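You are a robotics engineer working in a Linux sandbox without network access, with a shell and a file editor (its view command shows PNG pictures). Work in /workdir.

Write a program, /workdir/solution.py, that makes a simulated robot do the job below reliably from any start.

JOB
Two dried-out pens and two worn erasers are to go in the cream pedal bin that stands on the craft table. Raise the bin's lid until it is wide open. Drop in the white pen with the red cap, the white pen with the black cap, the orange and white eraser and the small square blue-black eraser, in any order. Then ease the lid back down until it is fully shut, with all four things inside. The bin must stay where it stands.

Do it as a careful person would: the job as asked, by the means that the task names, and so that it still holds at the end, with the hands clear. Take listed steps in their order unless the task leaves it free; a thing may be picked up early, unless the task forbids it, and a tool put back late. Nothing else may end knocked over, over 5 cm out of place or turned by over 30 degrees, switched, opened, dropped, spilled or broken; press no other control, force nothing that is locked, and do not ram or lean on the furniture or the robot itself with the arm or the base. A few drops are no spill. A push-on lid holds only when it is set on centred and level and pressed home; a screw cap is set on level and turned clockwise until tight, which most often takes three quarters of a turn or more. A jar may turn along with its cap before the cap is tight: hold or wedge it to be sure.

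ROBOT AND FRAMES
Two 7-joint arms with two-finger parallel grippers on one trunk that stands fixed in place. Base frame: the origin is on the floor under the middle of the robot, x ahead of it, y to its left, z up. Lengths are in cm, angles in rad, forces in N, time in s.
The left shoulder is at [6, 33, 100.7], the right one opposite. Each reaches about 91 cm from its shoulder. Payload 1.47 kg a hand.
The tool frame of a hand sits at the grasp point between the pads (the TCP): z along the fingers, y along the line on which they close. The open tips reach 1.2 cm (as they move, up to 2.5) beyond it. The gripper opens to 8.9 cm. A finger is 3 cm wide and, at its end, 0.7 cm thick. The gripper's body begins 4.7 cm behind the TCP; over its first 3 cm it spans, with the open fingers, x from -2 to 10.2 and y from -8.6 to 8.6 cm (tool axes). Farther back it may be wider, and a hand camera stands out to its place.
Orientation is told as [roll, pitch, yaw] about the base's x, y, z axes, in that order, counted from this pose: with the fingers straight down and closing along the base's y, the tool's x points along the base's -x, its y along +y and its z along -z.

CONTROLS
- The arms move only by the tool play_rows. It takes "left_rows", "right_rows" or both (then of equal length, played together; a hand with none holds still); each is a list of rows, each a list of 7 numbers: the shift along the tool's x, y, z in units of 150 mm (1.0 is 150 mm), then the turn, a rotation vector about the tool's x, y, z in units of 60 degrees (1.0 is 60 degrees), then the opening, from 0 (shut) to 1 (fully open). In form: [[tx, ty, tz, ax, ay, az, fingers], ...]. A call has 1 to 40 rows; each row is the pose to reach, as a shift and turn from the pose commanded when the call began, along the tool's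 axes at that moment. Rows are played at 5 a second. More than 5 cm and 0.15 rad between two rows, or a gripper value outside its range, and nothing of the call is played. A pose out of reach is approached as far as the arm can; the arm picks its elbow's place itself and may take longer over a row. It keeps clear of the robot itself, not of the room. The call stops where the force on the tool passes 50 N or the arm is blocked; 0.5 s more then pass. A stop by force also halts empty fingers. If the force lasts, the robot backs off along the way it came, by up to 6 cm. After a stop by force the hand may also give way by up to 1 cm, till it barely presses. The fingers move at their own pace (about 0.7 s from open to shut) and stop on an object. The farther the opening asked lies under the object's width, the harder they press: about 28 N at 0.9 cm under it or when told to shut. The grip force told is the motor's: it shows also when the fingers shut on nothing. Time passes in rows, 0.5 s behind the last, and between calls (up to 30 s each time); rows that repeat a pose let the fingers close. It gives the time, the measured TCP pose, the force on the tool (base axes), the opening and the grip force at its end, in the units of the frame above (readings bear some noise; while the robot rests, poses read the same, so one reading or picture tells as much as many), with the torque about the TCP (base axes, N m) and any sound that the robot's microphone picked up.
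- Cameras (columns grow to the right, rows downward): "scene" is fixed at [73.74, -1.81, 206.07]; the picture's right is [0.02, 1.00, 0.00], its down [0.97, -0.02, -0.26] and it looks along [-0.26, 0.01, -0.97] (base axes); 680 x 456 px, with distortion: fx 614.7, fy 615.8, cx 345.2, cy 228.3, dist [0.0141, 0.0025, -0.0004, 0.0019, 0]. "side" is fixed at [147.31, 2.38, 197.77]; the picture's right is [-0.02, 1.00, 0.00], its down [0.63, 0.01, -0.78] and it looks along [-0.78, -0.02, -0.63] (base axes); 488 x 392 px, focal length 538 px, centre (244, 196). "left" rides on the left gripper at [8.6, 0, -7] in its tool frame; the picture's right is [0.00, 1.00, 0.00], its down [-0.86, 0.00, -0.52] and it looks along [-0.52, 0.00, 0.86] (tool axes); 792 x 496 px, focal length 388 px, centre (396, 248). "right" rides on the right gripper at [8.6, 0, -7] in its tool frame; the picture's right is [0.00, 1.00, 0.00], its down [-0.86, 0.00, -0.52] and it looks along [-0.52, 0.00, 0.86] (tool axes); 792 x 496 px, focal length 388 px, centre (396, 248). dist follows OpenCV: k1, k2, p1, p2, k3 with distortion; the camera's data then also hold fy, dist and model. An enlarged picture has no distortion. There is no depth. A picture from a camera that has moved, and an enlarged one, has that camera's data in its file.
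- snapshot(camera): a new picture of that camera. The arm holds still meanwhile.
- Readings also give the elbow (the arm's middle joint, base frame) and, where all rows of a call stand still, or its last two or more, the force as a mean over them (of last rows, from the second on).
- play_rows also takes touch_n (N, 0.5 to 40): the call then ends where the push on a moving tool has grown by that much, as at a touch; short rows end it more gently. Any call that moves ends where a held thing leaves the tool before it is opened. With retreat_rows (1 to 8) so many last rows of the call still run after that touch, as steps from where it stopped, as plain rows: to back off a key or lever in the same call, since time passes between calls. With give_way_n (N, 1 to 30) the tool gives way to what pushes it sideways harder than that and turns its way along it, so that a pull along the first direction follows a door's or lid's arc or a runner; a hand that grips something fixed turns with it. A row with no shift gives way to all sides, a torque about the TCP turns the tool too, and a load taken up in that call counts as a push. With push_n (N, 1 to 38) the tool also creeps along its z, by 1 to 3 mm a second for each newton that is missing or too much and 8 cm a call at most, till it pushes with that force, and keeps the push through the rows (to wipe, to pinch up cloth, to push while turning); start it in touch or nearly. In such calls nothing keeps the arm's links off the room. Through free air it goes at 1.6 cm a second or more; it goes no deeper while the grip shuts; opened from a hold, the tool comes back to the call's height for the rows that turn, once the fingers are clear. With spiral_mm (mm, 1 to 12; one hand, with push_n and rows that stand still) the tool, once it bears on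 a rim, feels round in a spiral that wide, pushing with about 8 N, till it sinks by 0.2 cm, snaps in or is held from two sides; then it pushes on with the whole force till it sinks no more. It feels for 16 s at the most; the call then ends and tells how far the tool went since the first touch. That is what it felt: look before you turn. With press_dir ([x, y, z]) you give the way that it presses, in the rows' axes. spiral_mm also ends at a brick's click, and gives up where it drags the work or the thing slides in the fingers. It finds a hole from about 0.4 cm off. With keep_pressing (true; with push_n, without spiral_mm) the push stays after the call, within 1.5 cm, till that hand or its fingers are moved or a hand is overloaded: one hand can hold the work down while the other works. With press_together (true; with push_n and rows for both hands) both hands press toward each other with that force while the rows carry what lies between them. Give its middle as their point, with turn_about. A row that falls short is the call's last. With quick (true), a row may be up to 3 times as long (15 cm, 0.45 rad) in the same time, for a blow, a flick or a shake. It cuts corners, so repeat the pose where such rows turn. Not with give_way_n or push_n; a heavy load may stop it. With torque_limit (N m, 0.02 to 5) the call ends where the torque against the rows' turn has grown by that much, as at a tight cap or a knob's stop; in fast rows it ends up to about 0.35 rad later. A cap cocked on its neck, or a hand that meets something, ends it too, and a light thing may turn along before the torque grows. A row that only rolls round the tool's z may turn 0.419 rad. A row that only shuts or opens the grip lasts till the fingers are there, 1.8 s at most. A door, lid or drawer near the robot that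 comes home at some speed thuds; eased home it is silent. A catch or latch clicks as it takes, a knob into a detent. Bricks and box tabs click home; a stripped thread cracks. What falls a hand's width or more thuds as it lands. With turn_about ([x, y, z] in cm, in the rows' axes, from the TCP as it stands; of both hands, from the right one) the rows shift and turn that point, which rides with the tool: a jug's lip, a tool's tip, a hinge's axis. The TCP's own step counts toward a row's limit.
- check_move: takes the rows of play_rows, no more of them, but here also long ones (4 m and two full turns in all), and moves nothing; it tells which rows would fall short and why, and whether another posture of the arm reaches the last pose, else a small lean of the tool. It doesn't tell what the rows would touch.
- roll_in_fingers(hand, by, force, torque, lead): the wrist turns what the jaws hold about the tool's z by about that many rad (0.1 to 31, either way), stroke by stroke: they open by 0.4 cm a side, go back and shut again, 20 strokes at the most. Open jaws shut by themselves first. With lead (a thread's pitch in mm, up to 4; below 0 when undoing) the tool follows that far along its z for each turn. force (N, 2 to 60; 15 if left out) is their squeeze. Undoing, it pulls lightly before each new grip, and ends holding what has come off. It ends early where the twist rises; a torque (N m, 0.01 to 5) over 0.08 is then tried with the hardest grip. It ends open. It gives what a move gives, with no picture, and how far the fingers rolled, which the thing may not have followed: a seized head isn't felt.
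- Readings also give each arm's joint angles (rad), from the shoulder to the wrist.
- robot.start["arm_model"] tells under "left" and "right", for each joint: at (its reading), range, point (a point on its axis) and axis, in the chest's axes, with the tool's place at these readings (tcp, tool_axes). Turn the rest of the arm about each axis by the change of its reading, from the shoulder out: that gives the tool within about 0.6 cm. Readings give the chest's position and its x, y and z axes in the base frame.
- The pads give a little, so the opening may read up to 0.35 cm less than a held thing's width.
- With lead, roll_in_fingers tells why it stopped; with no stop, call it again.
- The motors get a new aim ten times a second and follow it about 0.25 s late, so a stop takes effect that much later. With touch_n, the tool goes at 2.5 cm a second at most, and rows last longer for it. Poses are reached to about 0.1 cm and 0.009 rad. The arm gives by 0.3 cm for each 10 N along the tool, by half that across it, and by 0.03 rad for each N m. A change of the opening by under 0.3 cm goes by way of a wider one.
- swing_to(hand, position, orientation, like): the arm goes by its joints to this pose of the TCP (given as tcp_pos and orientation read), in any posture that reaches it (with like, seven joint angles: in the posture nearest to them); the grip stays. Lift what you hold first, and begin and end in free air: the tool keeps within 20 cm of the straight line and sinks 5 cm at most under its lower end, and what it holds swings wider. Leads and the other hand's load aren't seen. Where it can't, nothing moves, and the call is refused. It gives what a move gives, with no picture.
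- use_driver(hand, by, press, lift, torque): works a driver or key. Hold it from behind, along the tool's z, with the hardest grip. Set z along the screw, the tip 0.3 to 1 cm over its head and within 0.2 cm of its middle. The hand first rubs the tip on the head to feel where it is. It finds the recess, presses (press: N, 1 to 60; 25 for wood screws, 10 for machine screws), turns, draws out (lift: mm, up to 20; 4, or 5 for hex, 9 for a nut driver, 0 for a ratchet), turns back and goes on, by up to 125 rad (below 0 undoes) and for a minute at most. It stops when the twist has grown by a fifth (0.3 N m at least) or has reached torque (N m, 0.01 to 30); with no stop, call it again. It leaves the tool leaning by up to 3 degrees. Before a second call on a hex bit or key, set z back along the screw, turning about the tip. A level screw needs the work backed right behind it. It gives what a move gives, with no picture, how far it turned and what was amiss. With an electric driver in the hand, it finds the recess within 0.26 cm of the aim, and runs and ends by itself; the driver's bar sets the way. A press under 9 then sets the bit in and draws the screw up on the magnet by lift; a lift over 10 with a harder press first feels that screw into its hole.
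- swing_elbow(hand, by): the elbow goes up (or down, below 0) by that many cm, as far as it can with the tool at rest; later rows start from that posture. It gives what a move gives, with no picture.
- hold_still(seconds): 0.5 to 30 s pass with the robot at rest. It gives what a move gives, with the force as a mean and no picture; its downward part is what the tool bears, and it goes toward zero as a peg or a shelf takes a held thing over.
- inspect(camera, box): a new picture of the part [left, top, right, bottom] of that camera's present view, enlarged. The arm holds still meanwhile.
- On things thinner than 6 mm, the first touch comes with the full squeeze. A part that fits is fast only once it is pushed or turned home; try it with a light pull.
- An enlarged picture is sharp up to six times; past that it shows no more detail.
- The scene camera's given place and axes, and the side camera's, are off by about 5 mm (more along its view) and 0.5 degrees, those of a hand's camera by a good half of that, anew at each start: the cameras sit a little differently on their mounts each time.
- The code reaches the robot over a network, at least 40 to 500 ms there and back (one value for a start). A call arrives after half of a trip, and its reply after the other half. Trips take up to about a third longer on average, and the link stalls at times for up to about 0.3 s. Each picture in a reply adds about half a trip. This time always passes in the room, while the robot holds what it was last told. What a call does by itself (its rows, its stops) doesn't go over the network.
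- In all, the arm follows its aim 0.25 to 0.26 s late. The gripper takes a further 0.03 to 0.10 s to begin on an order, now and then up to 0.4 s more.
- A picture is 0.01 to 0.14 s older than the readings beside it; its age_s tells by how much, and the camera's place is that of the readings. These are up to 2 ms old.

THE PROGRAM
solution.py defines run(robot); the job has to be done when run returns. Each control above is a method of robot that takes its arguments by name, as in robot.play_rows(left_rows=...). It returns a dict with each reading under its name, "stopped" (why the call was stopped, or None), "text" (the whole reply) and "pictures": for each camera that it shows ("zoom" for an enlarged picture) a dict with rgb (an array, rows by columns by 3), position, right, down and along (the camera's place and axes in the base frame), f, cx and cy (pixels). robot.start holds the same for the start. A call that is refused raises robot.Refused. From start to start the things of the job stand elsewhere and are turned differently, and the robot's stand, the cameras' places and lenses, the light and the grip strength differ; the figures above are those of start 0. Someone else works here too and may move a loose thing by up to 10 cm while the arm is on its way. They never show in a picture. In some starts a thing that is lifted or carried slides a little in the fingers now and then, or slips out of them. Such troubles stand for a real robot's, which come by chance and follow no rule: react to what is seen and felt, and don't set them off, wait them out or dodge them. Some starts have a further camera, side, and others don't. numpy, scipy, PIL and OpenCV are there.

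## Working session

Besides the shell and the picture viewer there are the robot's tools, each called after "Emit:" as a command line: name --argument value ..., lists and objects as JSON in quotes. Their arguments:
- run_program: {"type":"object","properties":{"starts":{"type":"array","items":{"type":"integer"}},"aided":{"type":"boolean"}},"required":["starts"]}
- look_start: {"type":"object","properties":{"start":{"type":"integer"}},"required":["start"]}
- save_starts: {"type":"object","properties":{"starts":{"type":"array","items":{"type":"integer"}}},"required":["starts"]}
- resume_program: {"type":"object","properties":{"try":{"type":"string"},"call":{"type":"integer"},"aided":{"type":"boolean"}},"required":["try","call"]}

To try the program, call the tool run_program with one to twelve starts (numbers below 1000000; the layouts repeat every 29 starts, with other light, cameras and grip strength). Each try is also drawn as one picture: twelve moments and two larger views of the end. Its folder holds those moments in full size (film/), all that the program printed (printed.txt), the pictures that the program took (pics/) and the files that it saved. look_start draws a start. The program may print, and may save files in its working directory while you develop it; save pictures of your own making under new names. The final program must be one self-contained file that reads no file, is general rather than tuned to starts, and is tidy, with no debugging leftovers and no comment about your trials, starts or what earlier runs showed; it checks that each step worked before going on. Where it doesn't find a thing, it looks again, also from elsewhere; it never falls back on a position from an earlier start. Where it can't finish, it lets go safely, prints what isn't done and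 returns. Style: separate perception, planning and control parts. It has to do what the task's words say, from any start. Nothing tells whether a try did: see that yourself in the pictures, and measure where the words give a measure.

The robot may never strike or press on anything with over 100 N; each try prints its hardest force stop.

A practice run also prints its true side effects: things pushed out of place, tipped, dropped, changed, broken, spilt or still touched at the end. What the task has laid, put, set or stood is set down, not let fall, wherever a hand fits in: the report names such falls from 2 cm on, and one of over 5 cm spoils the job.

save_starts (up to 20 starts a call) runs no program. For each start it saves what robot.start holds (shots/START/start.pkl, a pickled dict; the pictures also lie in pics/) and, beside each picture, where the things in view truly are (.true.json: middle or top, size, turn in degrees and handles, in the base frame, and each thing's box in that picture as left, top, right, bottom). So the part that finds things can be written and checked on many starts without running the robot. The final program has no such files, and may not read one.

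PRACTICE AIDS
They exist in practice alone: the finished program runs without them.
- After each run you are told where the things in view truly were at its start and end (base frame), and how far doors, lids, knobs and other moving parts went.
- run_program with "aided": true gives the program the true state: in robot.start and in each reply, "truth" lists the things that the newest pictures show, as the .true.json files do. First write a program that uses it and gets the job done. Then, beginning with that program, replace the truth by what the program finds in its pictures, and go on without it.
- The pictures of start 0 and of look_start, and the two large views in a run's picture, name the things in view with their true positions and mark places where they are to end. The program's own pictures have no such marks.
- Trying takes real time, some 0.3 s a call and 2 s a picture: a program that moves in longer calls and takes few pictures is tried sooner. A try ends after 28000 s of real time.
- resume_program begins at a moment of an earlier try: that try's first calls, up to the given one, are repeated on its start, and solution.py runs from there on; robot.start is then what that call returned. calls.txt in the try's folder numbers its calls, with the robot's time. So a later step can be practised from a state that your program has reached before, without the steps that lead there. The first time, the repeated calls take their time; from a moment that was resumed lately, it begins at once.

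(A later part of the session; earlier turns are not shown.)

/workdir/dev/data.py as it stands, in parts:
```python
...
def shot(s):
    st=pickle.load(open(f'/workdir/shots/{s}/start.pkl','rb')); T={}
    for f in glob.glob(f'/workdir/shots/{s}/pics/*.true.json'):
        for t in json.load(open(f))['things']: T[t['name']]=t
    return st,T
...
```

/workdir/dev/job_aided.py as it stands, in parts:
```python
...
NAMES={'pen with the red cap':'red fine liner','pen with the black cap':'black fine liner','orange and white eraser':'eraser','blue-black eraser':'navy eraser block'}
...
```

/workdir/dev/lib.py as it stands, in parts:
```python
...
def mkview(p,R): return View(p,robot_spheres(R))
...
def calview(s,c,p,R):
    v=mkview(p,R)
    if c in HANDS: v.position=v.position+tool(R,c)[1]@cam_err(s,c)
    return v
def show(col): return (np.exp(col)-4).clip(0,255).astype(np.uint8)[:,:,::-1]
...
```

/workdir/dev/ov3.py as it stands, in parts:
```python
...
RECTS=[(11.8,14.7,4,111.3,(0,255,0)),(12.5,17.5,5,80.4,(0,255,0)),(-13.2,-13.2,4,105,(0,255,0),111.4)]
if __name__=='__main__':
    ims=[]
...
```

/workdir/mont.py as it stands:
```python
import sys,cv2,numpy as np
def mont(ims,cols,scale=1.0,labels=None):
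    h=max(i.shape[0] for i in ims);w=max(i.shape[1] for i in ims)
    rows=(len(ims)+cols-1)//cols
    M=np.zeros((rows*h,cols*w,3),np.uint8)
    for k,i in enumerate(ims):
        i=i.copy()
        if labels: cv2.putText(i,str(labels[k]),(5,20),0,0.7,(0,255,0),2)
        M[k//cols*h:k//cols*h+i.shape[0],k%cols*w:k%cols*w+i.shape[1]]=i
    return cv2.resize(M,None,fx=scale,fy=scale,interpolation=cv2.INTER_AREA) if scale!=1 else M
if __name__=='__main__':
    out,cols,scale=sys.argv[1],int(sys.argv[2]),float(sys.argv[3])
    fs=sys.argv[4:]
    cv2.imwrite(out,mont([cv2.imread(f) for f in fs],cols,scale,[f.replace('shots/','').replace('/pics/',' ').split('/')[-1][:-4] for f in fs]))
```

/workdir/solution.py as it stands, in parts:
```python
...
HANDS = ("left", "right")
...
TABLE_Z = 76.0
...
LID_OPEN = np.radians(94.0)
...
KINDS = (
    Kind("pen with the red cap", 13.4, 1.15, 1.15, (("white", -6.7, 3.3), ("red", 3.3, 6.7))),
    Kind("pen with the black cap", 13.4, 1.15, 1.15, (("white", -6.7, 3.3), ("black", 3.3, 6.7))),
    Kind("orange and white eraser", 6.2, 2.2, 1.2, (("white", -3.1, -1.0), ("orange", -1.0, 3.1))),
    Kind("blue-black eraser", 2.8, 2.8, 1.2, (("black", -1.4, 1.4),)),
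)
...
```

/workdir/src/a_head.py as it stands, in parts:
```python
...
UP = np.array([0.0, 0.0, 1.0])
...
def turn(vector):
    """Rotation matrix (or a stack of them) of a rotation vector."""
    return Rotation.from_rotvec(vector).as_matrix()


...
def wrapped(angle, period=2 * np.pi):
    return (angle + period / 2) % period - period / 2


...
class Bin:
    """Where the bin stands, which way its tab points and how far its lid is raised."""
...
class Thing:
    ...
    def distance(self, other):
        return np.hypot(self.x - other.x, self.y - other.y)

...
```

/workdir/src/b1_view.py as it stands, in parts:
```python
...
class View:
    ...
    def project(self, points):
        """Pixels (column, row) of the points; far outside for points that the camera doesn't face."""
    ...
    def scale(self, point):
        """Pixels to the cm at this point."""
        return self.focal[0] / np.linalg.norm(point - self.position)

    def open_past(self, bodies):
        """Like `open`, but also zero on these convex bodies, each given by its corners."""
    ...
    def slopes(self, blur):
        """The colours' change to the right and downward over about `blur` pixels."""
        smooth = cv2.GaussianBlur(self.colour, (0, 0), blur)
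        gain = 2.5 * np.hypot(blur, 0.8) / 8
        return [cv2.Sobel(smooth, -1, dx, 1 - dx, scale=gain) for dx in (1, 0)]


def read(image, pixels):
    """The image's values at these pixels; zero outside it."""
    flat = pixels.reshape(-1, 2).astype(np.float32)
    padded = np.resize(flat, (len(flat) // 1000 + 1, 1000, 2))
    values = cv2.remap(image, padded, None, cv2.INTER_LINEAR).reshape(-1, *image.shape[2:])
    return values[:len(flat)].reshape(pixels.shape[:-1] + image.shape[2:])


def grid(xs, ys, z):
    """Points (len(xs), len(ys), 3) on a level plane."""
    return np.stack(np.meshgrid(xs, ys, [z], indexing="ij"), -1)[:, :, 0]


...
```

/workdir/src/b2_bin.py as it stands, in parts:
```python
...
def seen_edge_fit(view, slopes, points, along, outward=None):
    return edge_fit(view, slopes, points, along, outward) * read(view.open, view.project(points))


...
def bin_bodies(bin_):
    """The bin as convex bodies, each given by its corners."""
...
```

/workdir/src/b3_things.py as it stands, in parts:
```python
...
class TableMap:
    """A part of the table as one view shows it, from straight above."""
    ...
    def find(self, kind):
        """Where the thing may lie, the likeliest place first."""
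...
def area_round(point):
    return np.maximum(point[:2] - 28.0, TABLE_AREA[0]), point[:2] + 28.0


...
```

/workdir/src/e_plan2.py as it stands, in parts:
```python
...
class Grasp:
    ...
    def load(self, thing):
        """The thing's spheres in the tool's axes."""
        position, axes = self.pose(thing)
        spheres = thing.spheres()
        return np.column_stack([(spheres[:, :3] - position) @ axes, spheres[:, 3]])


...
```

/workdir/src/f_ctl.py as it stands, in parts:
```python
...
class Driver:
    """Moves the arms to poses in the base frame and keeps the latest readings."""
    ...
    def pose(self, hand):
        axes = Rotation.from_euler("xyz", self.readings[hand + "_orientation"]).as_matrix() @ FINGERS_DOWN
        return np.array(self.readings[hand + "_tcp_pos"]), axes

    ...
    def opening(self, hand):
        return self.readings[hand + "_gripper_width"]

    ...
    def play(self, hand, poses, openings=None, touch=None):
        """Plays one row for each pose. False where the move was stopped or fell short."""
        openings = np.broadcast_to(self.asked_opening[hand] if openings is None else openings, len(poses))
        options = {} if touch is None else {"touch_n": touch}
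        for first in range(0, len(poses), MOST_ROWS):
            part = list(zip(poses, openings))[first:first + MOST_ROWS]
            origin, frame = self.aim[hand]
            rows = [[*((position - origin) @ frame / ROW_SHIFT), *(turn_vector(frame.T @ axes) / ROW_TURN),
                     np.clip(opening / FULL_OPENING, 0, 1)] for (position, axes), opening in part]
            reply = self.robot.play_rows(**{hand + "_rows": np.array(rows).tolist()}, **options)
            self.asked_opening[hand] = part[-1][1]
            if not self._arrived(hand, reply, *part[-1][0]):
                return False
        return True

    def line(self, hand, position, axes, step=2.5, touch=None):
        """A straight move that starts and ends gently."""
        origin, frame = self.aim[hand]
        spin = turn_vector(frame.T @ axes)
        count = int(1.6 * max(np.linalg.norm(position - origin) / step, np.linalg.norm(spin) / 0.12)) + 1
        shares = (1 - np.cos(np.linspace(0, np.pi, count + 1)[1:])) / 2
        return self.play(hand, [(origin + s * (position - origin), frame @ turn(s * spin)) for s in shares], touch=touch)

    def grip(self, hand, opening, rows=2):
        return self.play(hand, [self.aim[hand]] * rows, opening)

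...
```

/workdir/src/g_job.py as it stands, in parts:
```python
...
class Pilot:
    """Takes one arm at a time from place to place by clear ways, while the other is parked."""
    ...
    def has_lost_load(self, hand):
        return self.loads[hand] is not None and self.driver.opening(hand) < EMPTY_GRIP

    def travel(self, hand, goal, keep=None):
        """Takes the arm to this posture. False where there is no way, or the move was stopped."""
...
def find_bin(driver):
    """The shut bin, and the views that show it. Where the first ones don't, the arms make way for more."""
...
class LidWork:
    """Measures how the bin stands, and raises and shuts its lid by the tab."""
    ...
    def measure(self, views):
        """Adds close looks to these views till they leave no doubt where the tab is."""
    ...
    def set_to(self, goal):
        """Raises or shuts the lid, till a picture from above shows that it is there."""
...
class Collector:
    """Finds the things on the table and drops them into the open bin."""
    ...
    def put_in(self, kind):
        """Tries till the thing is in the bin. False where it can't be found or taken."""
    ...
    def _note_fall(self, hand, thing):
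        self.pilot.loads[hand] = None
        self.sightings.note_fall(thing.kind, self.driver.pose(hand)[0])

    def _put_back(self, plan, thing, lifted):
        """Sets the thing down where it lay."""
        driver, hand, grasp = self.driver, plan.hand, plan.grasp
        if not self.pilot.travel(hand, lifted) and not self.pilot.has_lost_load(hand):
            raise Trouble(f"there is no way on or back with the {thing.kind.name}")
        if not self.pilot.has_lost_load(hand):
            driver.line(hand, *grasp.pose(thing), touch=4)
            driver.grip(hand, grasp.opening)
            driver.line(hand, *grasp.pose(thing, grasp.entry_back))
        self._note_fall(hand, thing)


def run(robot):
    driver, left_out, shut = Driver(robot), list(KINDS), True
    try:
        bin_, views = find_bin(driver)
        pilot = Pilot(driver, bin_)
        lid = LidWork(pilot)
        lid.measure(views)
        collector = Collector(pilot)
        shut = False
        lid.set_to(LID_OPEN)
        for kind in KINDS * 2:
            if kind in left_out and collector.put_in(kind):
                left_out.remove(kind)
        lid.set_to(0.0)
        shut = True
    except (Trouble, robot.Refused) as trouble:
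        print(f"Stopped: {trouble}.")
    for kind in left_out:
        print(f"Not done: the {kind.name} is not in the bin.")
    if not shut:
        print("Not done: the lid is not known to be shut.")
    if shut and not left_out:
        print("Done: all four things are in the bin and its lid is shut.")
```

```bash
cd /workdir && python - <<'EOF'
def sub(path, old, new, count=1):
    s=open(path).read(); assert s.count(old)>=1, (path, old); open(path,'w').write(s.replace(old,new,count))
sub('src/f_ctl.py','''            reply = self.robot.play_rows(**{hand + "_rows": np.array(rows).tolist()}, **options)
''','''            try:
                reply = self.robot.play_rows(**{hand + "_rows": np.array(rows).tolist()}, **options)
            except self.robot.Refused:
                return False
''')
s=open('src/g_job.py').read()
a=s.index('    def _put_back')
s=s[:a]+'''    def _put_back(self, plan, thing, lifted):
        """Sets the thing down where it lay, or else straight under the hand."""
        pilot, driver, hand = self.pilot, self.driver, plan.hand
        returned = pilot.travel(hand, lifted)
        above, axes = driver.aim[hand]
        position = plan.grasp.pose(thing)[0] if returned else np.array([*above[:2], TABLE_Z])
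        if not pilot.has_lost_load(hand):
            driver.line(hand, position, axes, touch=4)
            driver.grip(hand, plan.grasp.opening)
        self._note_fall(hand, thing)
        driver.line(hand, above, axes)


def run(robot):
    driver, left_out, shut = Driver(robot), list(KINDS), False
    try:
        bin_, views = find_bin(driver)
        pilot = Pilot(driver, bin_)
        lid = LidWork(pilot)
        lid.measure(views)
        collector = Collector(pilot)
        lid.set_to(LID_OPEN)
        for kind in KINDS * 2:
            if kind in left_out and collector.put_in(kind):
                left_out.remove(kind)
        lid.set_to(0.0)
        shut = True
    except Trouble as trouble:
        print(f"Stopped with empty hands: {trouble}.")
    for kind in left_out:
        print(f"Not done: the {kind.name} is not in the bin.")
    if not shut:
        print("Not done: the lid has not been shut on the things.")
    elif not left_out:
        print("Done: all four things are in the bin and its lid is shut.")
'''
open('src/g_job.py','w').write(s)
EOF
cat > dev/trace.py <<'EOF'


# ---------------- development trace ----------------
import pickle, time, traceback
_D={'data':[],'t':0}
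def _wrap(cls,name,after):
    f=getattr(cls,name)
    def g(self,*a,**k):
        r=f(self,*a,**k); after(self,r,*a,**k); return r
    setattr(cls,name,g)
def _p(*a): print(*a,end=' ')
def _arr(s,r,hand,reply,position,axes):
    _D['t']=reply['t']
    if not r: _p('\n  NOTARR t=%.0f'%reply['t'],hand,reply['stopped'],(s.pose(hand)[0]-position).round(1),reply[hand+'_contact_force'],'w%.2f'%s.opening(hand))
    for w in ('thud','click','crack'):
        if w in reply['text']: _p('<%s>'%w)
    _D['keys']=list(reply)
_wrap(Driver,'_arrived',_arr)
def _vw(s,r,camera,picture):
    p=dict(picture); p['rgb']=cv2.imencode('.png',p['rgb'])[1]
    _D['data'].append((_D['t'],camera,p,{k:v for k,v in s.readings.items() if k.startswith(HANDS)},r.position,_D.get('bin')))
_wrap(Driver,'_view',_vw)
def _ms(s,r,views): b=s.pilot.bin; _D['bin']=(b.x,b.y,b.yaw,b.lid); _p('BIN %.2f %.2f yaw %.1f (+90: %.1f) n=%d'%(b.x,b.y,np.degrees(b.yaw),np.degrees(wrapped(b.yaw+np.pi/2)),len(_D['data'])))
_wrap(LidWork,'measure',_ms)
_wrap(LidWork,'_follow_arc',lambda s,r,plan,a,b:_p('\nARC',plan.hand,'c%.1f'%plan.cost,'%.0f>%.0f'%tuple(np.degrees([a,r])),'t=%.0f'%_D['t']))
def _st(s,r,goal): b=s.pilot.bin; _D['bin']=(b.x,b.y,b.yaw,b.lid)
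_wrap(LidWork,'set_to',_st)
_wrap(LidWork,'has_moved',lambda s,r: r and _p('BINMOVED'))
_wrap(Pilot,'travel',lambda s,r,hand,goal,keep=None: r or _p('NOTRAVEL',hand,keep is not None))
_wrap(Pilot,'plans',lambda s,r,planner,*a: r or _p('NOPLAN',planner.__name__))
_wrap(Pilot,'look_at',lambda s,r,target,*a:_p('L(%.0f,%.0f)'%tuple(target[:2])+('' if r else 'X')))
_wrap(Pilot,'look_from_afar',lambda s,r:_p('AFAR'))
def _T(t): return t and '(%.1f %.1f %.0f s%.2f%s)'%(t.x,t.y,np.degrees(wrapped(t.yaw)),t.score,'' if t.kind in KINDS else ' EDGE')
_wrap(Collector,'_locate',lambda s,r,kind:_p('\n'+kind.name.replace('pen with the ','')[:6],'t=%.0f'%_D['t'],_T(r)))
_wrap(Sightings,'confirm',lambda s,r,thing,table:_p(_T(r) if not r or r.distance(thing)>1 or r.kind not in KINDS else '%.1f/s%.2f'%(r.distance(thing),r.score)))
_wrap(Collector,'_grip',lambda s,r,plan,t:_p(plan.hand[0],'c%.1f/%.1f'%(plan.cost,plan.grasp.cost),'w%.2f'%s.driver.opening(plan.hand) if r else 'NOGRIP'))
_wrap(Collector,'_carry',lambda s,r,plan,t: r or _p('NOTIN',s.sightings.last_places[t.kind.name].round(0)))
_lw=lid_way_is_clear
def lid_way_is_clear(*a):
    r=_lw(*a); r or _p('LIDWAY'); return r
_la=lid_angle
def lid_angle(*a):
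    r=_la(*a); _p('seen %.0f'%np.degrees(r)); return r
_run=run
def run(robot):
    try: _run(robot)
    except Exception: traceback.print_exc(); print(traceback.format_exc())
    pickle.dump(_D['data'],open('trace.pkl','wb')); print('cpu %.0f t %.0f'%(time.process_time(),_D['t']))
EOF
cat > mk.sh <<'EOF'
cd /workdir
cat src/[a-g]*.py > solution.py
if [ "$1" = dev ]; then cat dev/trace.py >> solution.py; fi
if [ -n "$2" ]; then cat $2 >> solution.py; fi
python -c "import ast;ast.parse(open('solution.py').read())"; python -m pyflakes solution.py 2>/dev/null; wc -l solution.py
EOF
sh mk.sh dev; awk 'length>124' solution.py | head -5 | cut -c1-60
```

```text
1836 solution.py
            cells = self._cells(poses, np.linspace(begin + 0
                strips = [(colour, (quarter - 2) * np.linspa
    if not r: _p('\n  NOTARR t=%.0f'%reply['t'],hand,reply['
    _D['data'].append((_D['t'],camera,p,{k:v for k,v in s.re
def _ms(s,r,views): b=s.pilot.bin; _D['bin']=(b.x,b.y,b.yaw,
```

Emit:
run_program --starts '[58,59,60]'

```text
start 58: the program ran to its end; ended at 354 s after 162 calls; force stops 0; side effects: none; picture: runs/019_start58/film.png
truly, at the start (base frame, cm): pedal bin lid middle [58.8, -0.7, 112.3], turned to -0.0 degrees (shut 0.0, open 94.0); eraser middle [51.3, 19.9, 76.6], turned -24.0 degrees; pedal bin middle [58.7, -0.7, 93.2], turned 103.0 degrees; navy eraser block middle [56.0, -28.4, 76.6], turned 63.0 degrees; black fine liner middle [47.1, -24.7, 76.6], turned 0.0 degrees; red fine liner middle [46.0, 26.4, 76.6], turned 0.0 degrees
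truly, at the end (base frame, cm): pedal bin lid middle [58.8, -0.7, 112.3], turned to -0.0 degrees (shut 0.0, open 94.0); eraser middle [54.6, -1.2, 79.0], turned -76.0 degrees; pedal bin middle [58.7, -0.7, 93.2], turned 103.0 degrees; navy eraser block middle [64.2, 0.1, 79.4], turned -15.0 degrees; black fine liner middle [61.4, 5.3, 79.0], turned -126.0 degrees; red fine liner middle [67.2, -3.2, 79.0], turned 167.0 degrees
truly, parts that move: pedal bin lid turns from 0 (shut) to 94 (open) degrees: -0 at the start, -0 to 94 on the way, -0 at the end; pedal turns from 0 (shut) to 6 (open) degrees: -0 at the start, -0 to -0 on the way, -0 at the end; heat tool switch slides from 0 (shut) to 8 (open) mm: 0 at the start, 0 to 0 on the way, 0 at the end; stamp cleaner pump slides from 0 (shut) to 6 (open) mm: -0 at the start, -0 to -0 on the way, -0 at the end
L(67,1) L(67,1) BIN 58.87 -0.67 yaw 13.0 (+90: 103.0) n=6 
ARC left c0.9 0>94 t=89 seen 94 
red ca t=100 (46.1 26.7 90 s1.00) 0.1/s1.00 0.1/s0.99 l c3.0/0.3 w1.12 <thud> 
black  t=134 (47.2 -24.1 89 s1.00) 0.3/s0.96 None r c4.8/0.0 NOGRIP 
black  t=153 (47.4 -24.3 88 s0.96) 0.3/s1.00 0.1/s0.99 r c4.7/0.0 w1.11 <thud> 
orange t=197 (51.6 19.7 -22 s0.93) 0.4/s0.99 0.1/s0.98 l c3.0/0.0 w2.21 <thud> 
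blue-b t=248 (56.1 -28.6 61 s0.87) 0.2/s0.84 0.1/s0.86 r c5.5/0.0 w2.78 <thud> <thud> 
ARC left c0.8 94>0 t=342 seen 0 Done: all four things are in the bin and its lid is shut.
cpu 29 t 354

start 59: the program ran to its end; ended at 438 s after 194 calls; force stops 0; side effects: none; picture: runs/019_start59/film.png
truly, at the start (base frame, cm): pedal bin lid middle [58.9, -10.8, 112.3], turned to -0.0 degrees (shut 0.0, open 94.0); eraser middle [45.5, 26.2, 76.6], turned 66.0 degrees; pedal bin middle [58.8, -10.8, 93.2], turned 87.0 degrees; navy eraser block middle [36.6, -27.6, 76.6], turned 168.0 degrees; black fine liner middle [42.1, -39.7, 76.6], turned 0.0 degrees; red fine liner middle [41.0, 11.4, 76.6], turned 0.0 degrees
truly, at the end (base frame, cm): pedal bin lid middle [58.9, -10.8, 112.3], turned to -0.0 degrees (shut 0.0, open 94.0); eraser middle [59.5, -15.8, 79.0], turned 78.0 degrees; pedal bin middle [58.8, -10.8, 93.2], turned 87.0 degrees; navy eraser block middle [60.3, -10.8, 79.0], turned -173.0 degrees
truly, parts that move: pedal bin lid turns from 0 (shut) to 94 (open) degrees: -0 at the start, -0 to 94 on the way, -0 at the end; pedal turns from 0 (shut) to 6 (open) degrees: -0 at the start, -0 to -0 on the way, -0 at the end; stamping platform lid turns from 0 (shut) to 115 (open) degrees: -0.2 at the start, -0.2 to -0.2 on the way, -0.2 at the end; heat tool switch slides from 0 (shut) to 8 (open) mm: 0 at the start, 0 to 0 on the way, 0 at the end
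L(67,-11) L(67,-11) BIN 58.83 -10.71 yaw 357.0 (+90: 87.0) n=6 
ARC right c1.1 0>94 t=81 seen 94 
red ca t=92 (41.1 12.1 90 s0.99) 0.4/s1.00 0.1/s1.00 r c5.8/0.3 w1.10 <thud> 
black  t=140 (42.0 -39.4 89 s1.00) 0.3/s1.00 0.1/s0.88 r c3.9/0.3 w1.12 <thud> 
orange t=188 (45.5 26.1 66 s1.00) 0.2/s1.00 0.1/s1.00 l c4.1/0.0 NOGRIP AFAR 
orange t=243 (53.5 26.9 67 s1.00) 0.8/s1.00 0.1/s0.97 l c5.3/0.3 w2.17 <thud> 
blue-b t=279 (36.6 -27.5 79 s0.89) 0.2/s0.78 r c3.2/0.0 NOGRIP 
blue-b t=295 (36.6 -27.6 79 s0.78) 0.5/s0.62 None r c12.7/0.0 NOGRIP AFAR 
blue-b t=326 (36.6 -27.5 79 s0.86) 0.1/s0.75 0.1/s0.75 r c2.9/0.0 w2.79 <thud> <thud> 
ARC right c0.7 94>0 t=420 seen 0 Done: all four things are in the bin and its lid is shut.
cpu 34 t 438

start 60: the program ran to its end; ended at 399 s after 176 calls; force stops 0; side effects: none; picture: runs/019_start60/film.png
truly, at the start (base frame, cm): pedal bin lid middle [57.8, 1.2, 112.3], turned to -0.0 degrees (shut 0.0, open 94.0); eraser middle [59.1, 32.6, 76.6], turned 172.0 degrees; pedal bin middle [57.7, 1.2, 93.2], turned 88.0 degrees; navy eraser block middle [54.7, -32.6, 76.6], turned 27.0 degrees; black fine liner middle [47.1, -24.7, 76.6], turned 0.0 degrees; red fine liner middle [46.0, 26.4, 76.6], turned 0.0 degrees
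truly, at the end (base frame, cm): pedal bin lid middle [57.8, 1.2, 112.3], turned to -0.0 degrees (shut 0.0, open 94.0); eraser middle [64.4, 3.5, 79.0], turned 160.0 degrees; pedal bin middle [57.7, 1.2, 93.2], turned 88.0 degrees; navy eraser block middle [58.7, 1.0, 79.0], turned 5.0 degrees
truly, parts that move: pedal bin lid turns from 0 (shut) to 94 (open) degrees: -0 at the start, -0 to 94 on the way, -0 at the end; pedal turns from 0 (shut) to 6 (open) degrees: -0 at the start, -0 to -0 on the way, -0 at the end; heat tool switch slides from 0 (shut) to 8 (open) mm: 0 at the start, 0 to 0 on the way, 0 at the end; stamp cleaner pump slides from 0 (shut) to 6 (open) mm: -0 at the start, -0 to -0 on the way, -0 at the end; stamping platform lid turns from 0 (shut) to 115 (open) degrees: -0.2 at the start, -0.2 to -0.2 on the way, -0.2 at the end; seal press lever turns from 24 (shut) to 0 (open) degrees: 24 at the start, 24 to 24 on the way, 24 at the end; tag punch lever turns from 24 (shut) to 0 (open) degrees: 24 at the start, 24 to 24 on the way, 24 at the end
L(66,1) L(66,1) BIN 57.73 1.30 yaw 357.5 (+90: 87.5) n=6 
ARC left c0.8 0>94 t=98 seen 95 
red ca t=112 (45.9 26.5 90 s1.00) 0.4/s0.98 0.1/s0.96 l c4.3/0.0 w1.13 <thud> 
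black  t=162 (47.1 -23.9 89 s1.00) 0.5/s0.94 None r c3.1/0.0 NOGRIP 
black  t=186 (47.4 -24.3 88 s0.94) 0.3/s0.94 0.1/s0.93 r c3.4/0.3 w1.10 <thud> 
orange t=224 (59.5 32.9 167 s0.94) 0.5/s1.00 0.1/s0.99 l c3.5/0.3 w2.16 <thud> 
blue-b t=268 (54.9 -32.3 26 s0.76) 0.2/s0.91 0.1/s0.84 r c3.3/0.0 NOGRIP AFAR 
blue-b t=305 (62.5 -39.0 23 s0.74) 0.3/s0.71 0.1/s0.84 r c2.4/0.0 w2.80 <thud> <thud> 
ARC right c0.6 94>0 t=385 seen 0 Done: all four things are in the bin and its lid is shut.
cpu 26 t 399
```

```bash
cd /workdir && ls src && wc -l src/*.py && ls runs/019_start58 && cat > dev/tr.py <<'EOF'
from lib import *
def trace(run):
    """yields index, time, camera, view, bin"""
    D=pickle.load(open(f'/workdir/runs/{run}/trace.pkl','rb')); s=int(run.split('start')[1]); st=shot(s%29)[0]; out=[]
    for i,(t,c,p,R,pos,b) in enumerate(D):
        p=dict(p); p['rgb']=cv2.imdecode(p['rgb'],1); RR=dict(st); RR.update(R)
        v=mkview(p,RR); v.position=pos; out.append((i,t,c,v,b and Bin(*b),RR))
    return out
def draw(v,things,clutter=True):
    im=show(v.colour).copy(); im[v.open<.5]=(im[v.open<.5]*.6+[60,0,0]).astype(np.uint8)
    for f in things:
        k=f.kind; c=f.middle+np.array([[a*k.length/2,b*k.width/2,0] for a,b in((1,1),(1,-1),(-1,-1),(-1,1))])@turn(UP*f.yaw).T
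        P=v.project(c).astype(np.int32); cv2.polylines(im,[P],True,(0,255,255),1); cv2.putText(im,'%s %.2f'%(k.name.replace('pen with the ','')[:5],f.score),tuple(map(int,P[0])),0,.6,(0,255,255),2)
        if clutter:
            for p in v.project(np.c_[f.clutter,np.full(len(f.clutter),TABLE_Z+.6)]).astype(int): cv2.circle(im,tuple(map(int,p)),2,(0,255,0),-1)
    return im
def sheet(run,idx,kinds,out='/workdir/view/tr.png',cols=3,scale=.6,least=.15):
    ims=[];L=[]
    for r,ii in ([(run,idx)] if isinstance(run,str) else zip(run,idx)):
      for i,t,c,v,b,R in trace(r):
        if i not in ii: continue
        o=v.position+v.axes[:,2]*(TABLE_Z-v.position[2])/v.axes[2,2]
        M=TableMap(v,b,area_round(o) if c in HANDS else TABLE_AREA)
        ims.append(draw(v,[f for k in kinds for f in M.find(k) if f.score>least])); L.append('%s #%d t%.0f %s'%(r[4:],i,t,c))
    cv2.imwrite(out,mont(ims,cols,scale,L))
if __name__=='__main__':
    for r in sys.argv[1:]: print(r,[(i,round(t),c[:2]) for i,t,c,*_ in trace(r)])
EOF
cd dev; python tr.py 019_start58 019_start59 019_start60
```

```text
a_head.py
b1_view.py
b2_bin.py
b3_things.py
c_kin.py
d_plan.py
e_plan2.py
f_ctl.py
g_job.py
  169 src/a_head.py
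  111 src/b1_view.py
  148 src/b2_bin.py
  245 src/b3_things.py
  151 src/c_kin.py
  313 src/d_plan.py
  222 src/e_plan2.py
  116 src/f_ctl.py
  313 src/g_job.py
 1788 total
calls.txt
film
film.png
pics
printed.txt
solution.py
trace.pkl
019_start58 [(0, 0, 'si'), (1, 0, 'sc'), (2, 0, 'le'), (3, 0, 'ri'), (4, 16, 'ri'), (5, 41, 'le'), (6, 100, 'sc'), (7, 110, 'le'), (8, 112, 'le'), (9, 149, 'ri'), (10, 151, 'ri'), (11, 164, 'ri'), (12, 166, 'ri'), (13, 219, 'le'), (14, 221, 'le'), (15, 272, 'ri'), (16, 274, 'ri'), (17, 303, 'sc'), (18, 354, 'sc')]
019_start59 [(0, 0, 'si'), (1, 0, 'sc'), (2, 0, 'le'), (3, 0, 'ri'), (4, 12, 'ri'), (5, 29, 'le'), (6, 92, 'sc'), (7, 103, 'ri'), (8, 106, 'ri'), (9, 157, 'ri'), (10, 160, 'ri'), (11, 216, 'le'), (12, 218, 'le'), (13, 243, 'si'), (14, 243, 'sc'), (15, 254, 'le'), (16, 256, 'le'), (17, 293, 'ri'), (18, 308, 'ri'), (19, 310, 'ri'), (20, 326, 'si'), (21, 326, 'sc'), (22, 335, 'ri'), (23, 338, 'ri'), (24, 378, 'sc'), (25, 438, 'sc')]
019_start60 [(0, 0, 'si'), (1, 0, 'sc'), (2, 0, 'le'), (3, 0, 'ri'), (4, 21, 'ri'), (5, 51, 'le'), (6, 112, 'sc'), (7, 124, 'le'), (8, 126, 'le'), (9, 181, 'ri'), (10, 184, 'ri'), (11, 198, 'ri'), (12, 200, 'ri'), (13, 242, 'le'), (14, 245, 'le'), (15, 285, 'ri'), (16, 288, 'ri'), (17, 305, 'si'), (18, 305, 'sc'), (19, 314, 'ri'), (20, 317, 'ri'), (21, 346, 'sc'), (22, 399, 'sc')]
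```

View /workdir/runs/019_start59/film.png

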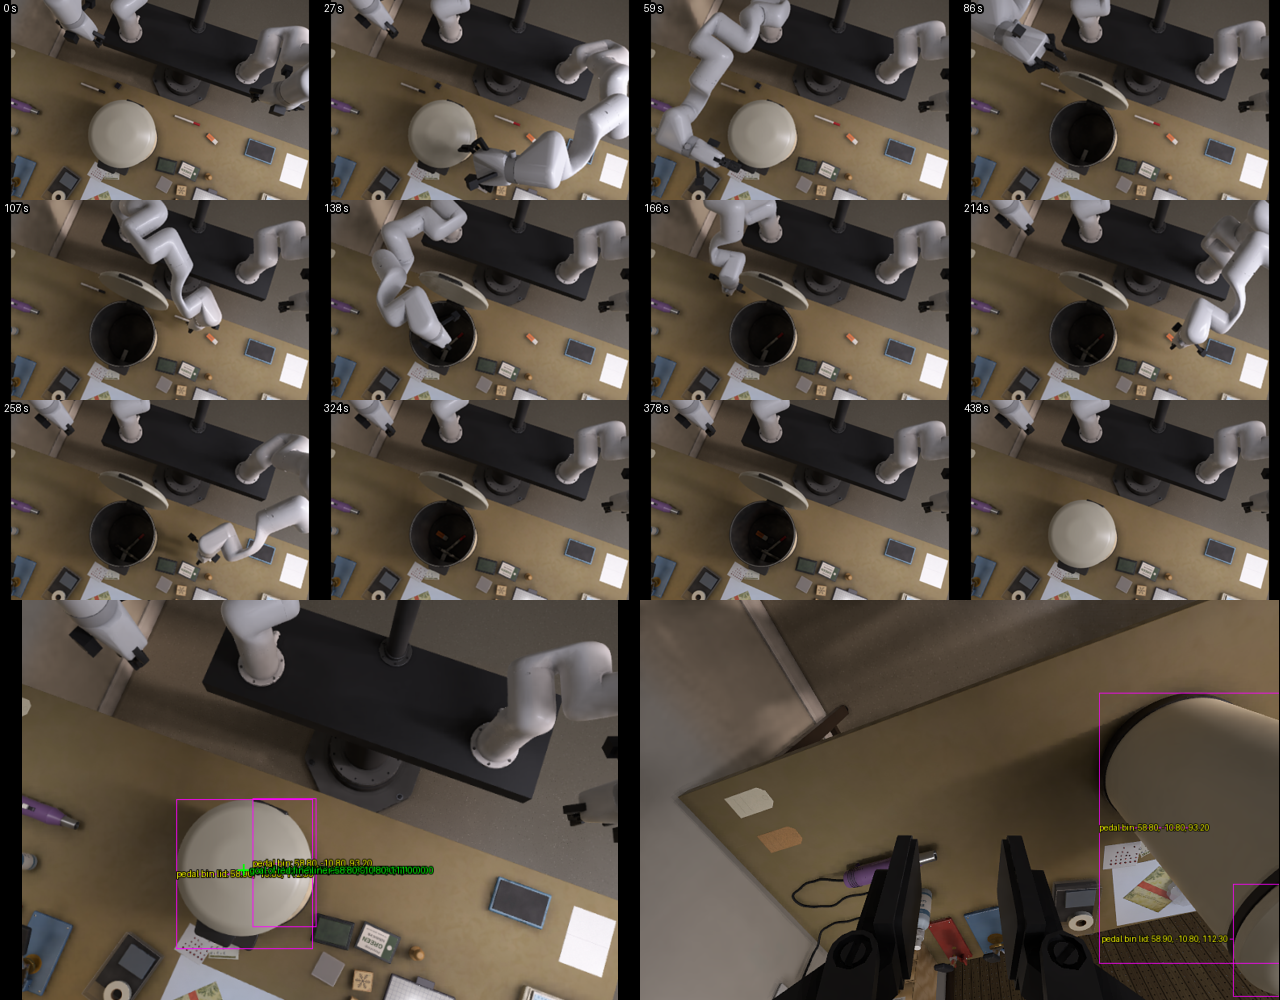

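```bash
cd /workdir/dev && python -c "
from tr import *
sheet(['019_start58','019_start60','019_start59'],[[9,10],[10],[17,18,19]],[KINDS[1],KINDS[3]],least=.1)"
```

```text
(no output)
```

View /workdir/view/tr.png

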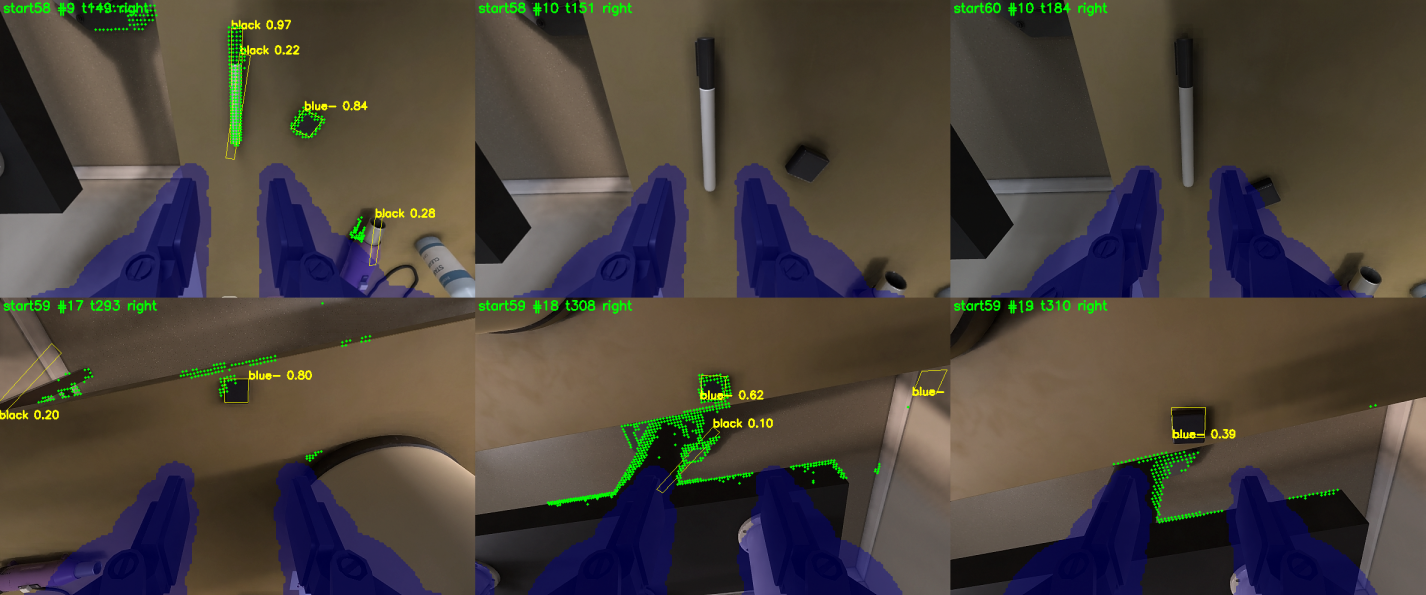

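```bash
cd /workdir/dev && cat > t_x.py <<'EOF'
from tr import *
for r,idx in(('019_start58',10),('019_start60',10),('019_start59',19)):
    i,t,c,v,b,R=trace(r)[idx]; print(r,'open',v.open.mean().round(2),'past bin',v.open_past(bin_bodies(b)).mean().round(2),[v.open_past([x]).mean().round(2) for x in bin_bodies(b)])
def front_fit(views):
    xs=np.arange(20.,52.,.25); P=grid(xs,np.arange(-60.,61.,2),TABLE_Z); f=0
    for v in views: f=f+seen_edge_fit(v,v.slopes(max(1,.35*v.scale(P[40,30]))),P,np.array([0,1.,0])).mean(1)
    return xs,f
for s in range(0,40):
    st,T=shot(s); V=[calview(s,c,p,st) for c,p in st['pictures'].items()]; xs,f=front_fit(V); k=f.argmax(); far=np.abs(xs-xs[k])>2
    pens=[T[n]['centre'][0] for n in('black fine liner','red fine liner') if n in T]; mn=min(T[n]['centre'][0] for n in NAMES.values() if n in T)
    print(s,len(V),'%.2f f%.2f rival %.2f@%.0f pen-%.1f min-%.1f'%(xs[k],f[k],f[far].max(),xs[far][f[far].argmax()],min(pens)-xs[k],mn-xs[k]),end=' | ' if s%2==0 else '\n')
EOF
python t_x.py
```

```text
019_start58 open 0.84 past bin 0.0 [np.float32(0.0), np.float32(0.84), np.float32(0.84), np.float32(0.84)]
019_start60 open 0.84 past bin 0.0 [np.float32(0.0), np.float32(0.84), np.float32(0.84), np.float32(0.84)]
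019_start59 open 0.85 past bin 0.82 [np.float32(0.82), np.float32(0.85), np.float32(0.85), np.float32(0.85)]
0 4 39.25 f1.36 rival 0.49@47 pen-6.8 min-6.8 | 1 4 34.00 f1.50 rival 0.79@48 pen-7.0 min-2.6
2 4 39.00 f1.47 rival 0.69@47 pen-7.0 min-7.0 | 3 4 28.75 f1.13 rival 0.48@36 pen-7.2 min-7.2
4 4 24.00 f0.72 rival 0.35@32 pen-7.0 min-7.0 | 5 4 29.25 f0.83 rival 0.82@26 pen-6.8 min-6.8
6 4 29.00 f1.31 rival 0.67@26 pen-7.0 min-3.0 | 7 4 28.75 f1.76 rival 0.45@20 pen-7.2 min-7.2
8 4 34.25 f0.99 rival 0.48@46 pen-6.8 min-6.8 | 9 4 23.75 f1.30 rival 0.40@31 pen-7.2 min-7.2
10 4 24.00 f1.20 rival 0.38@32 pen-7.0 min-4.5 | 11 4 29.00 f1.03 rival 0.39@36 pen-7.0 min-7.0
12 4 29.25 f1.46 rival 0.78@20 pen-6.8 min-6.8 | 13 4 24.00 f1.03 rival 0.37@22 pen-7.0 min-7.0
14 4 34.00 f1.21 rival 0.47@28 pen-7.0 min-6.4 | 15 4 34.25 f1.14 rival 0.47@20 pen-6.8 min-6.5
16 4 39.00 f1.58 rival 0.59@47 pen-7.0 min-6.0 | 17 4 34.00 f1.01 rival 0.37@38 pen-7.0 min-7.0
18 4 29.00 f1.26 rival 0.49@24 pen-7.0 min-7.0 | 19 4 48.75 f1.13 rival 0.44@34 pen-7.2 min-7.2
20 4 38.75 f1.60 rival 0.56@52 pen-7.2 min-2.8 | 21 4 28.75 f1.08 rival 0.39@37 pen-7.2 min-7.2
22 4 28.75 f1.24 rival 0.44@36 pen-7.2 min-7.2 | 23 4 29.25 f1.41 rival 0.80@26 pen-6.8 min-6.8
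24 4 28.75 f1.14 rival 0.44@36 pen-7.2 min-7.2 | 25 4 39.25 f1.60 rival 0.61@46 pen-6.8 min-6.8
26 4 39.00 f1.39 rival 0.49@46 pen-7.0 min-5.2 | 27 4 34.00 f1.45 rival 0.49@47 pen-7.0 min-2.6
28 4 43.75 f1.50 rival 0.73@52 pen-7.2 min-7.2 | 29 4 39.00 f1.44 rival 0.65@48 pen-7.0 min-7.0
30 4 33.75 f1.43 rival 0.53@48 pen-7.2 min-2.9 | 31 4 39.00 f1.92 rival 0.87@46 pen-7.0 min-7.0
32 4 28.75 f1.15 rival 0.50@36 pen-7.2 min-7.2 | 33 4 23.75 f1.04 rival 0.26@32 pen-7.2 min-7.2
34 4 29.00 f1.16 rival 0.50@20 pen-7.0 min-7.0 | 35 4 29.25 f1.14 rival 0.39@38 pen-6.8 min-2.8
36 4 29.00 f1.00 rival 0.45@22 pen-7.0 min-7.0 | 37 4 34.25 f1.04 rival 0.55@22 pen-6.8 min-6.8
38 4 24.00 f0.68 rival 0.55@22 pen-7.0 min-7.0 | 39 4 24.00 f1.56 rival 0.43@32 pen-7.0 min-4.5
```

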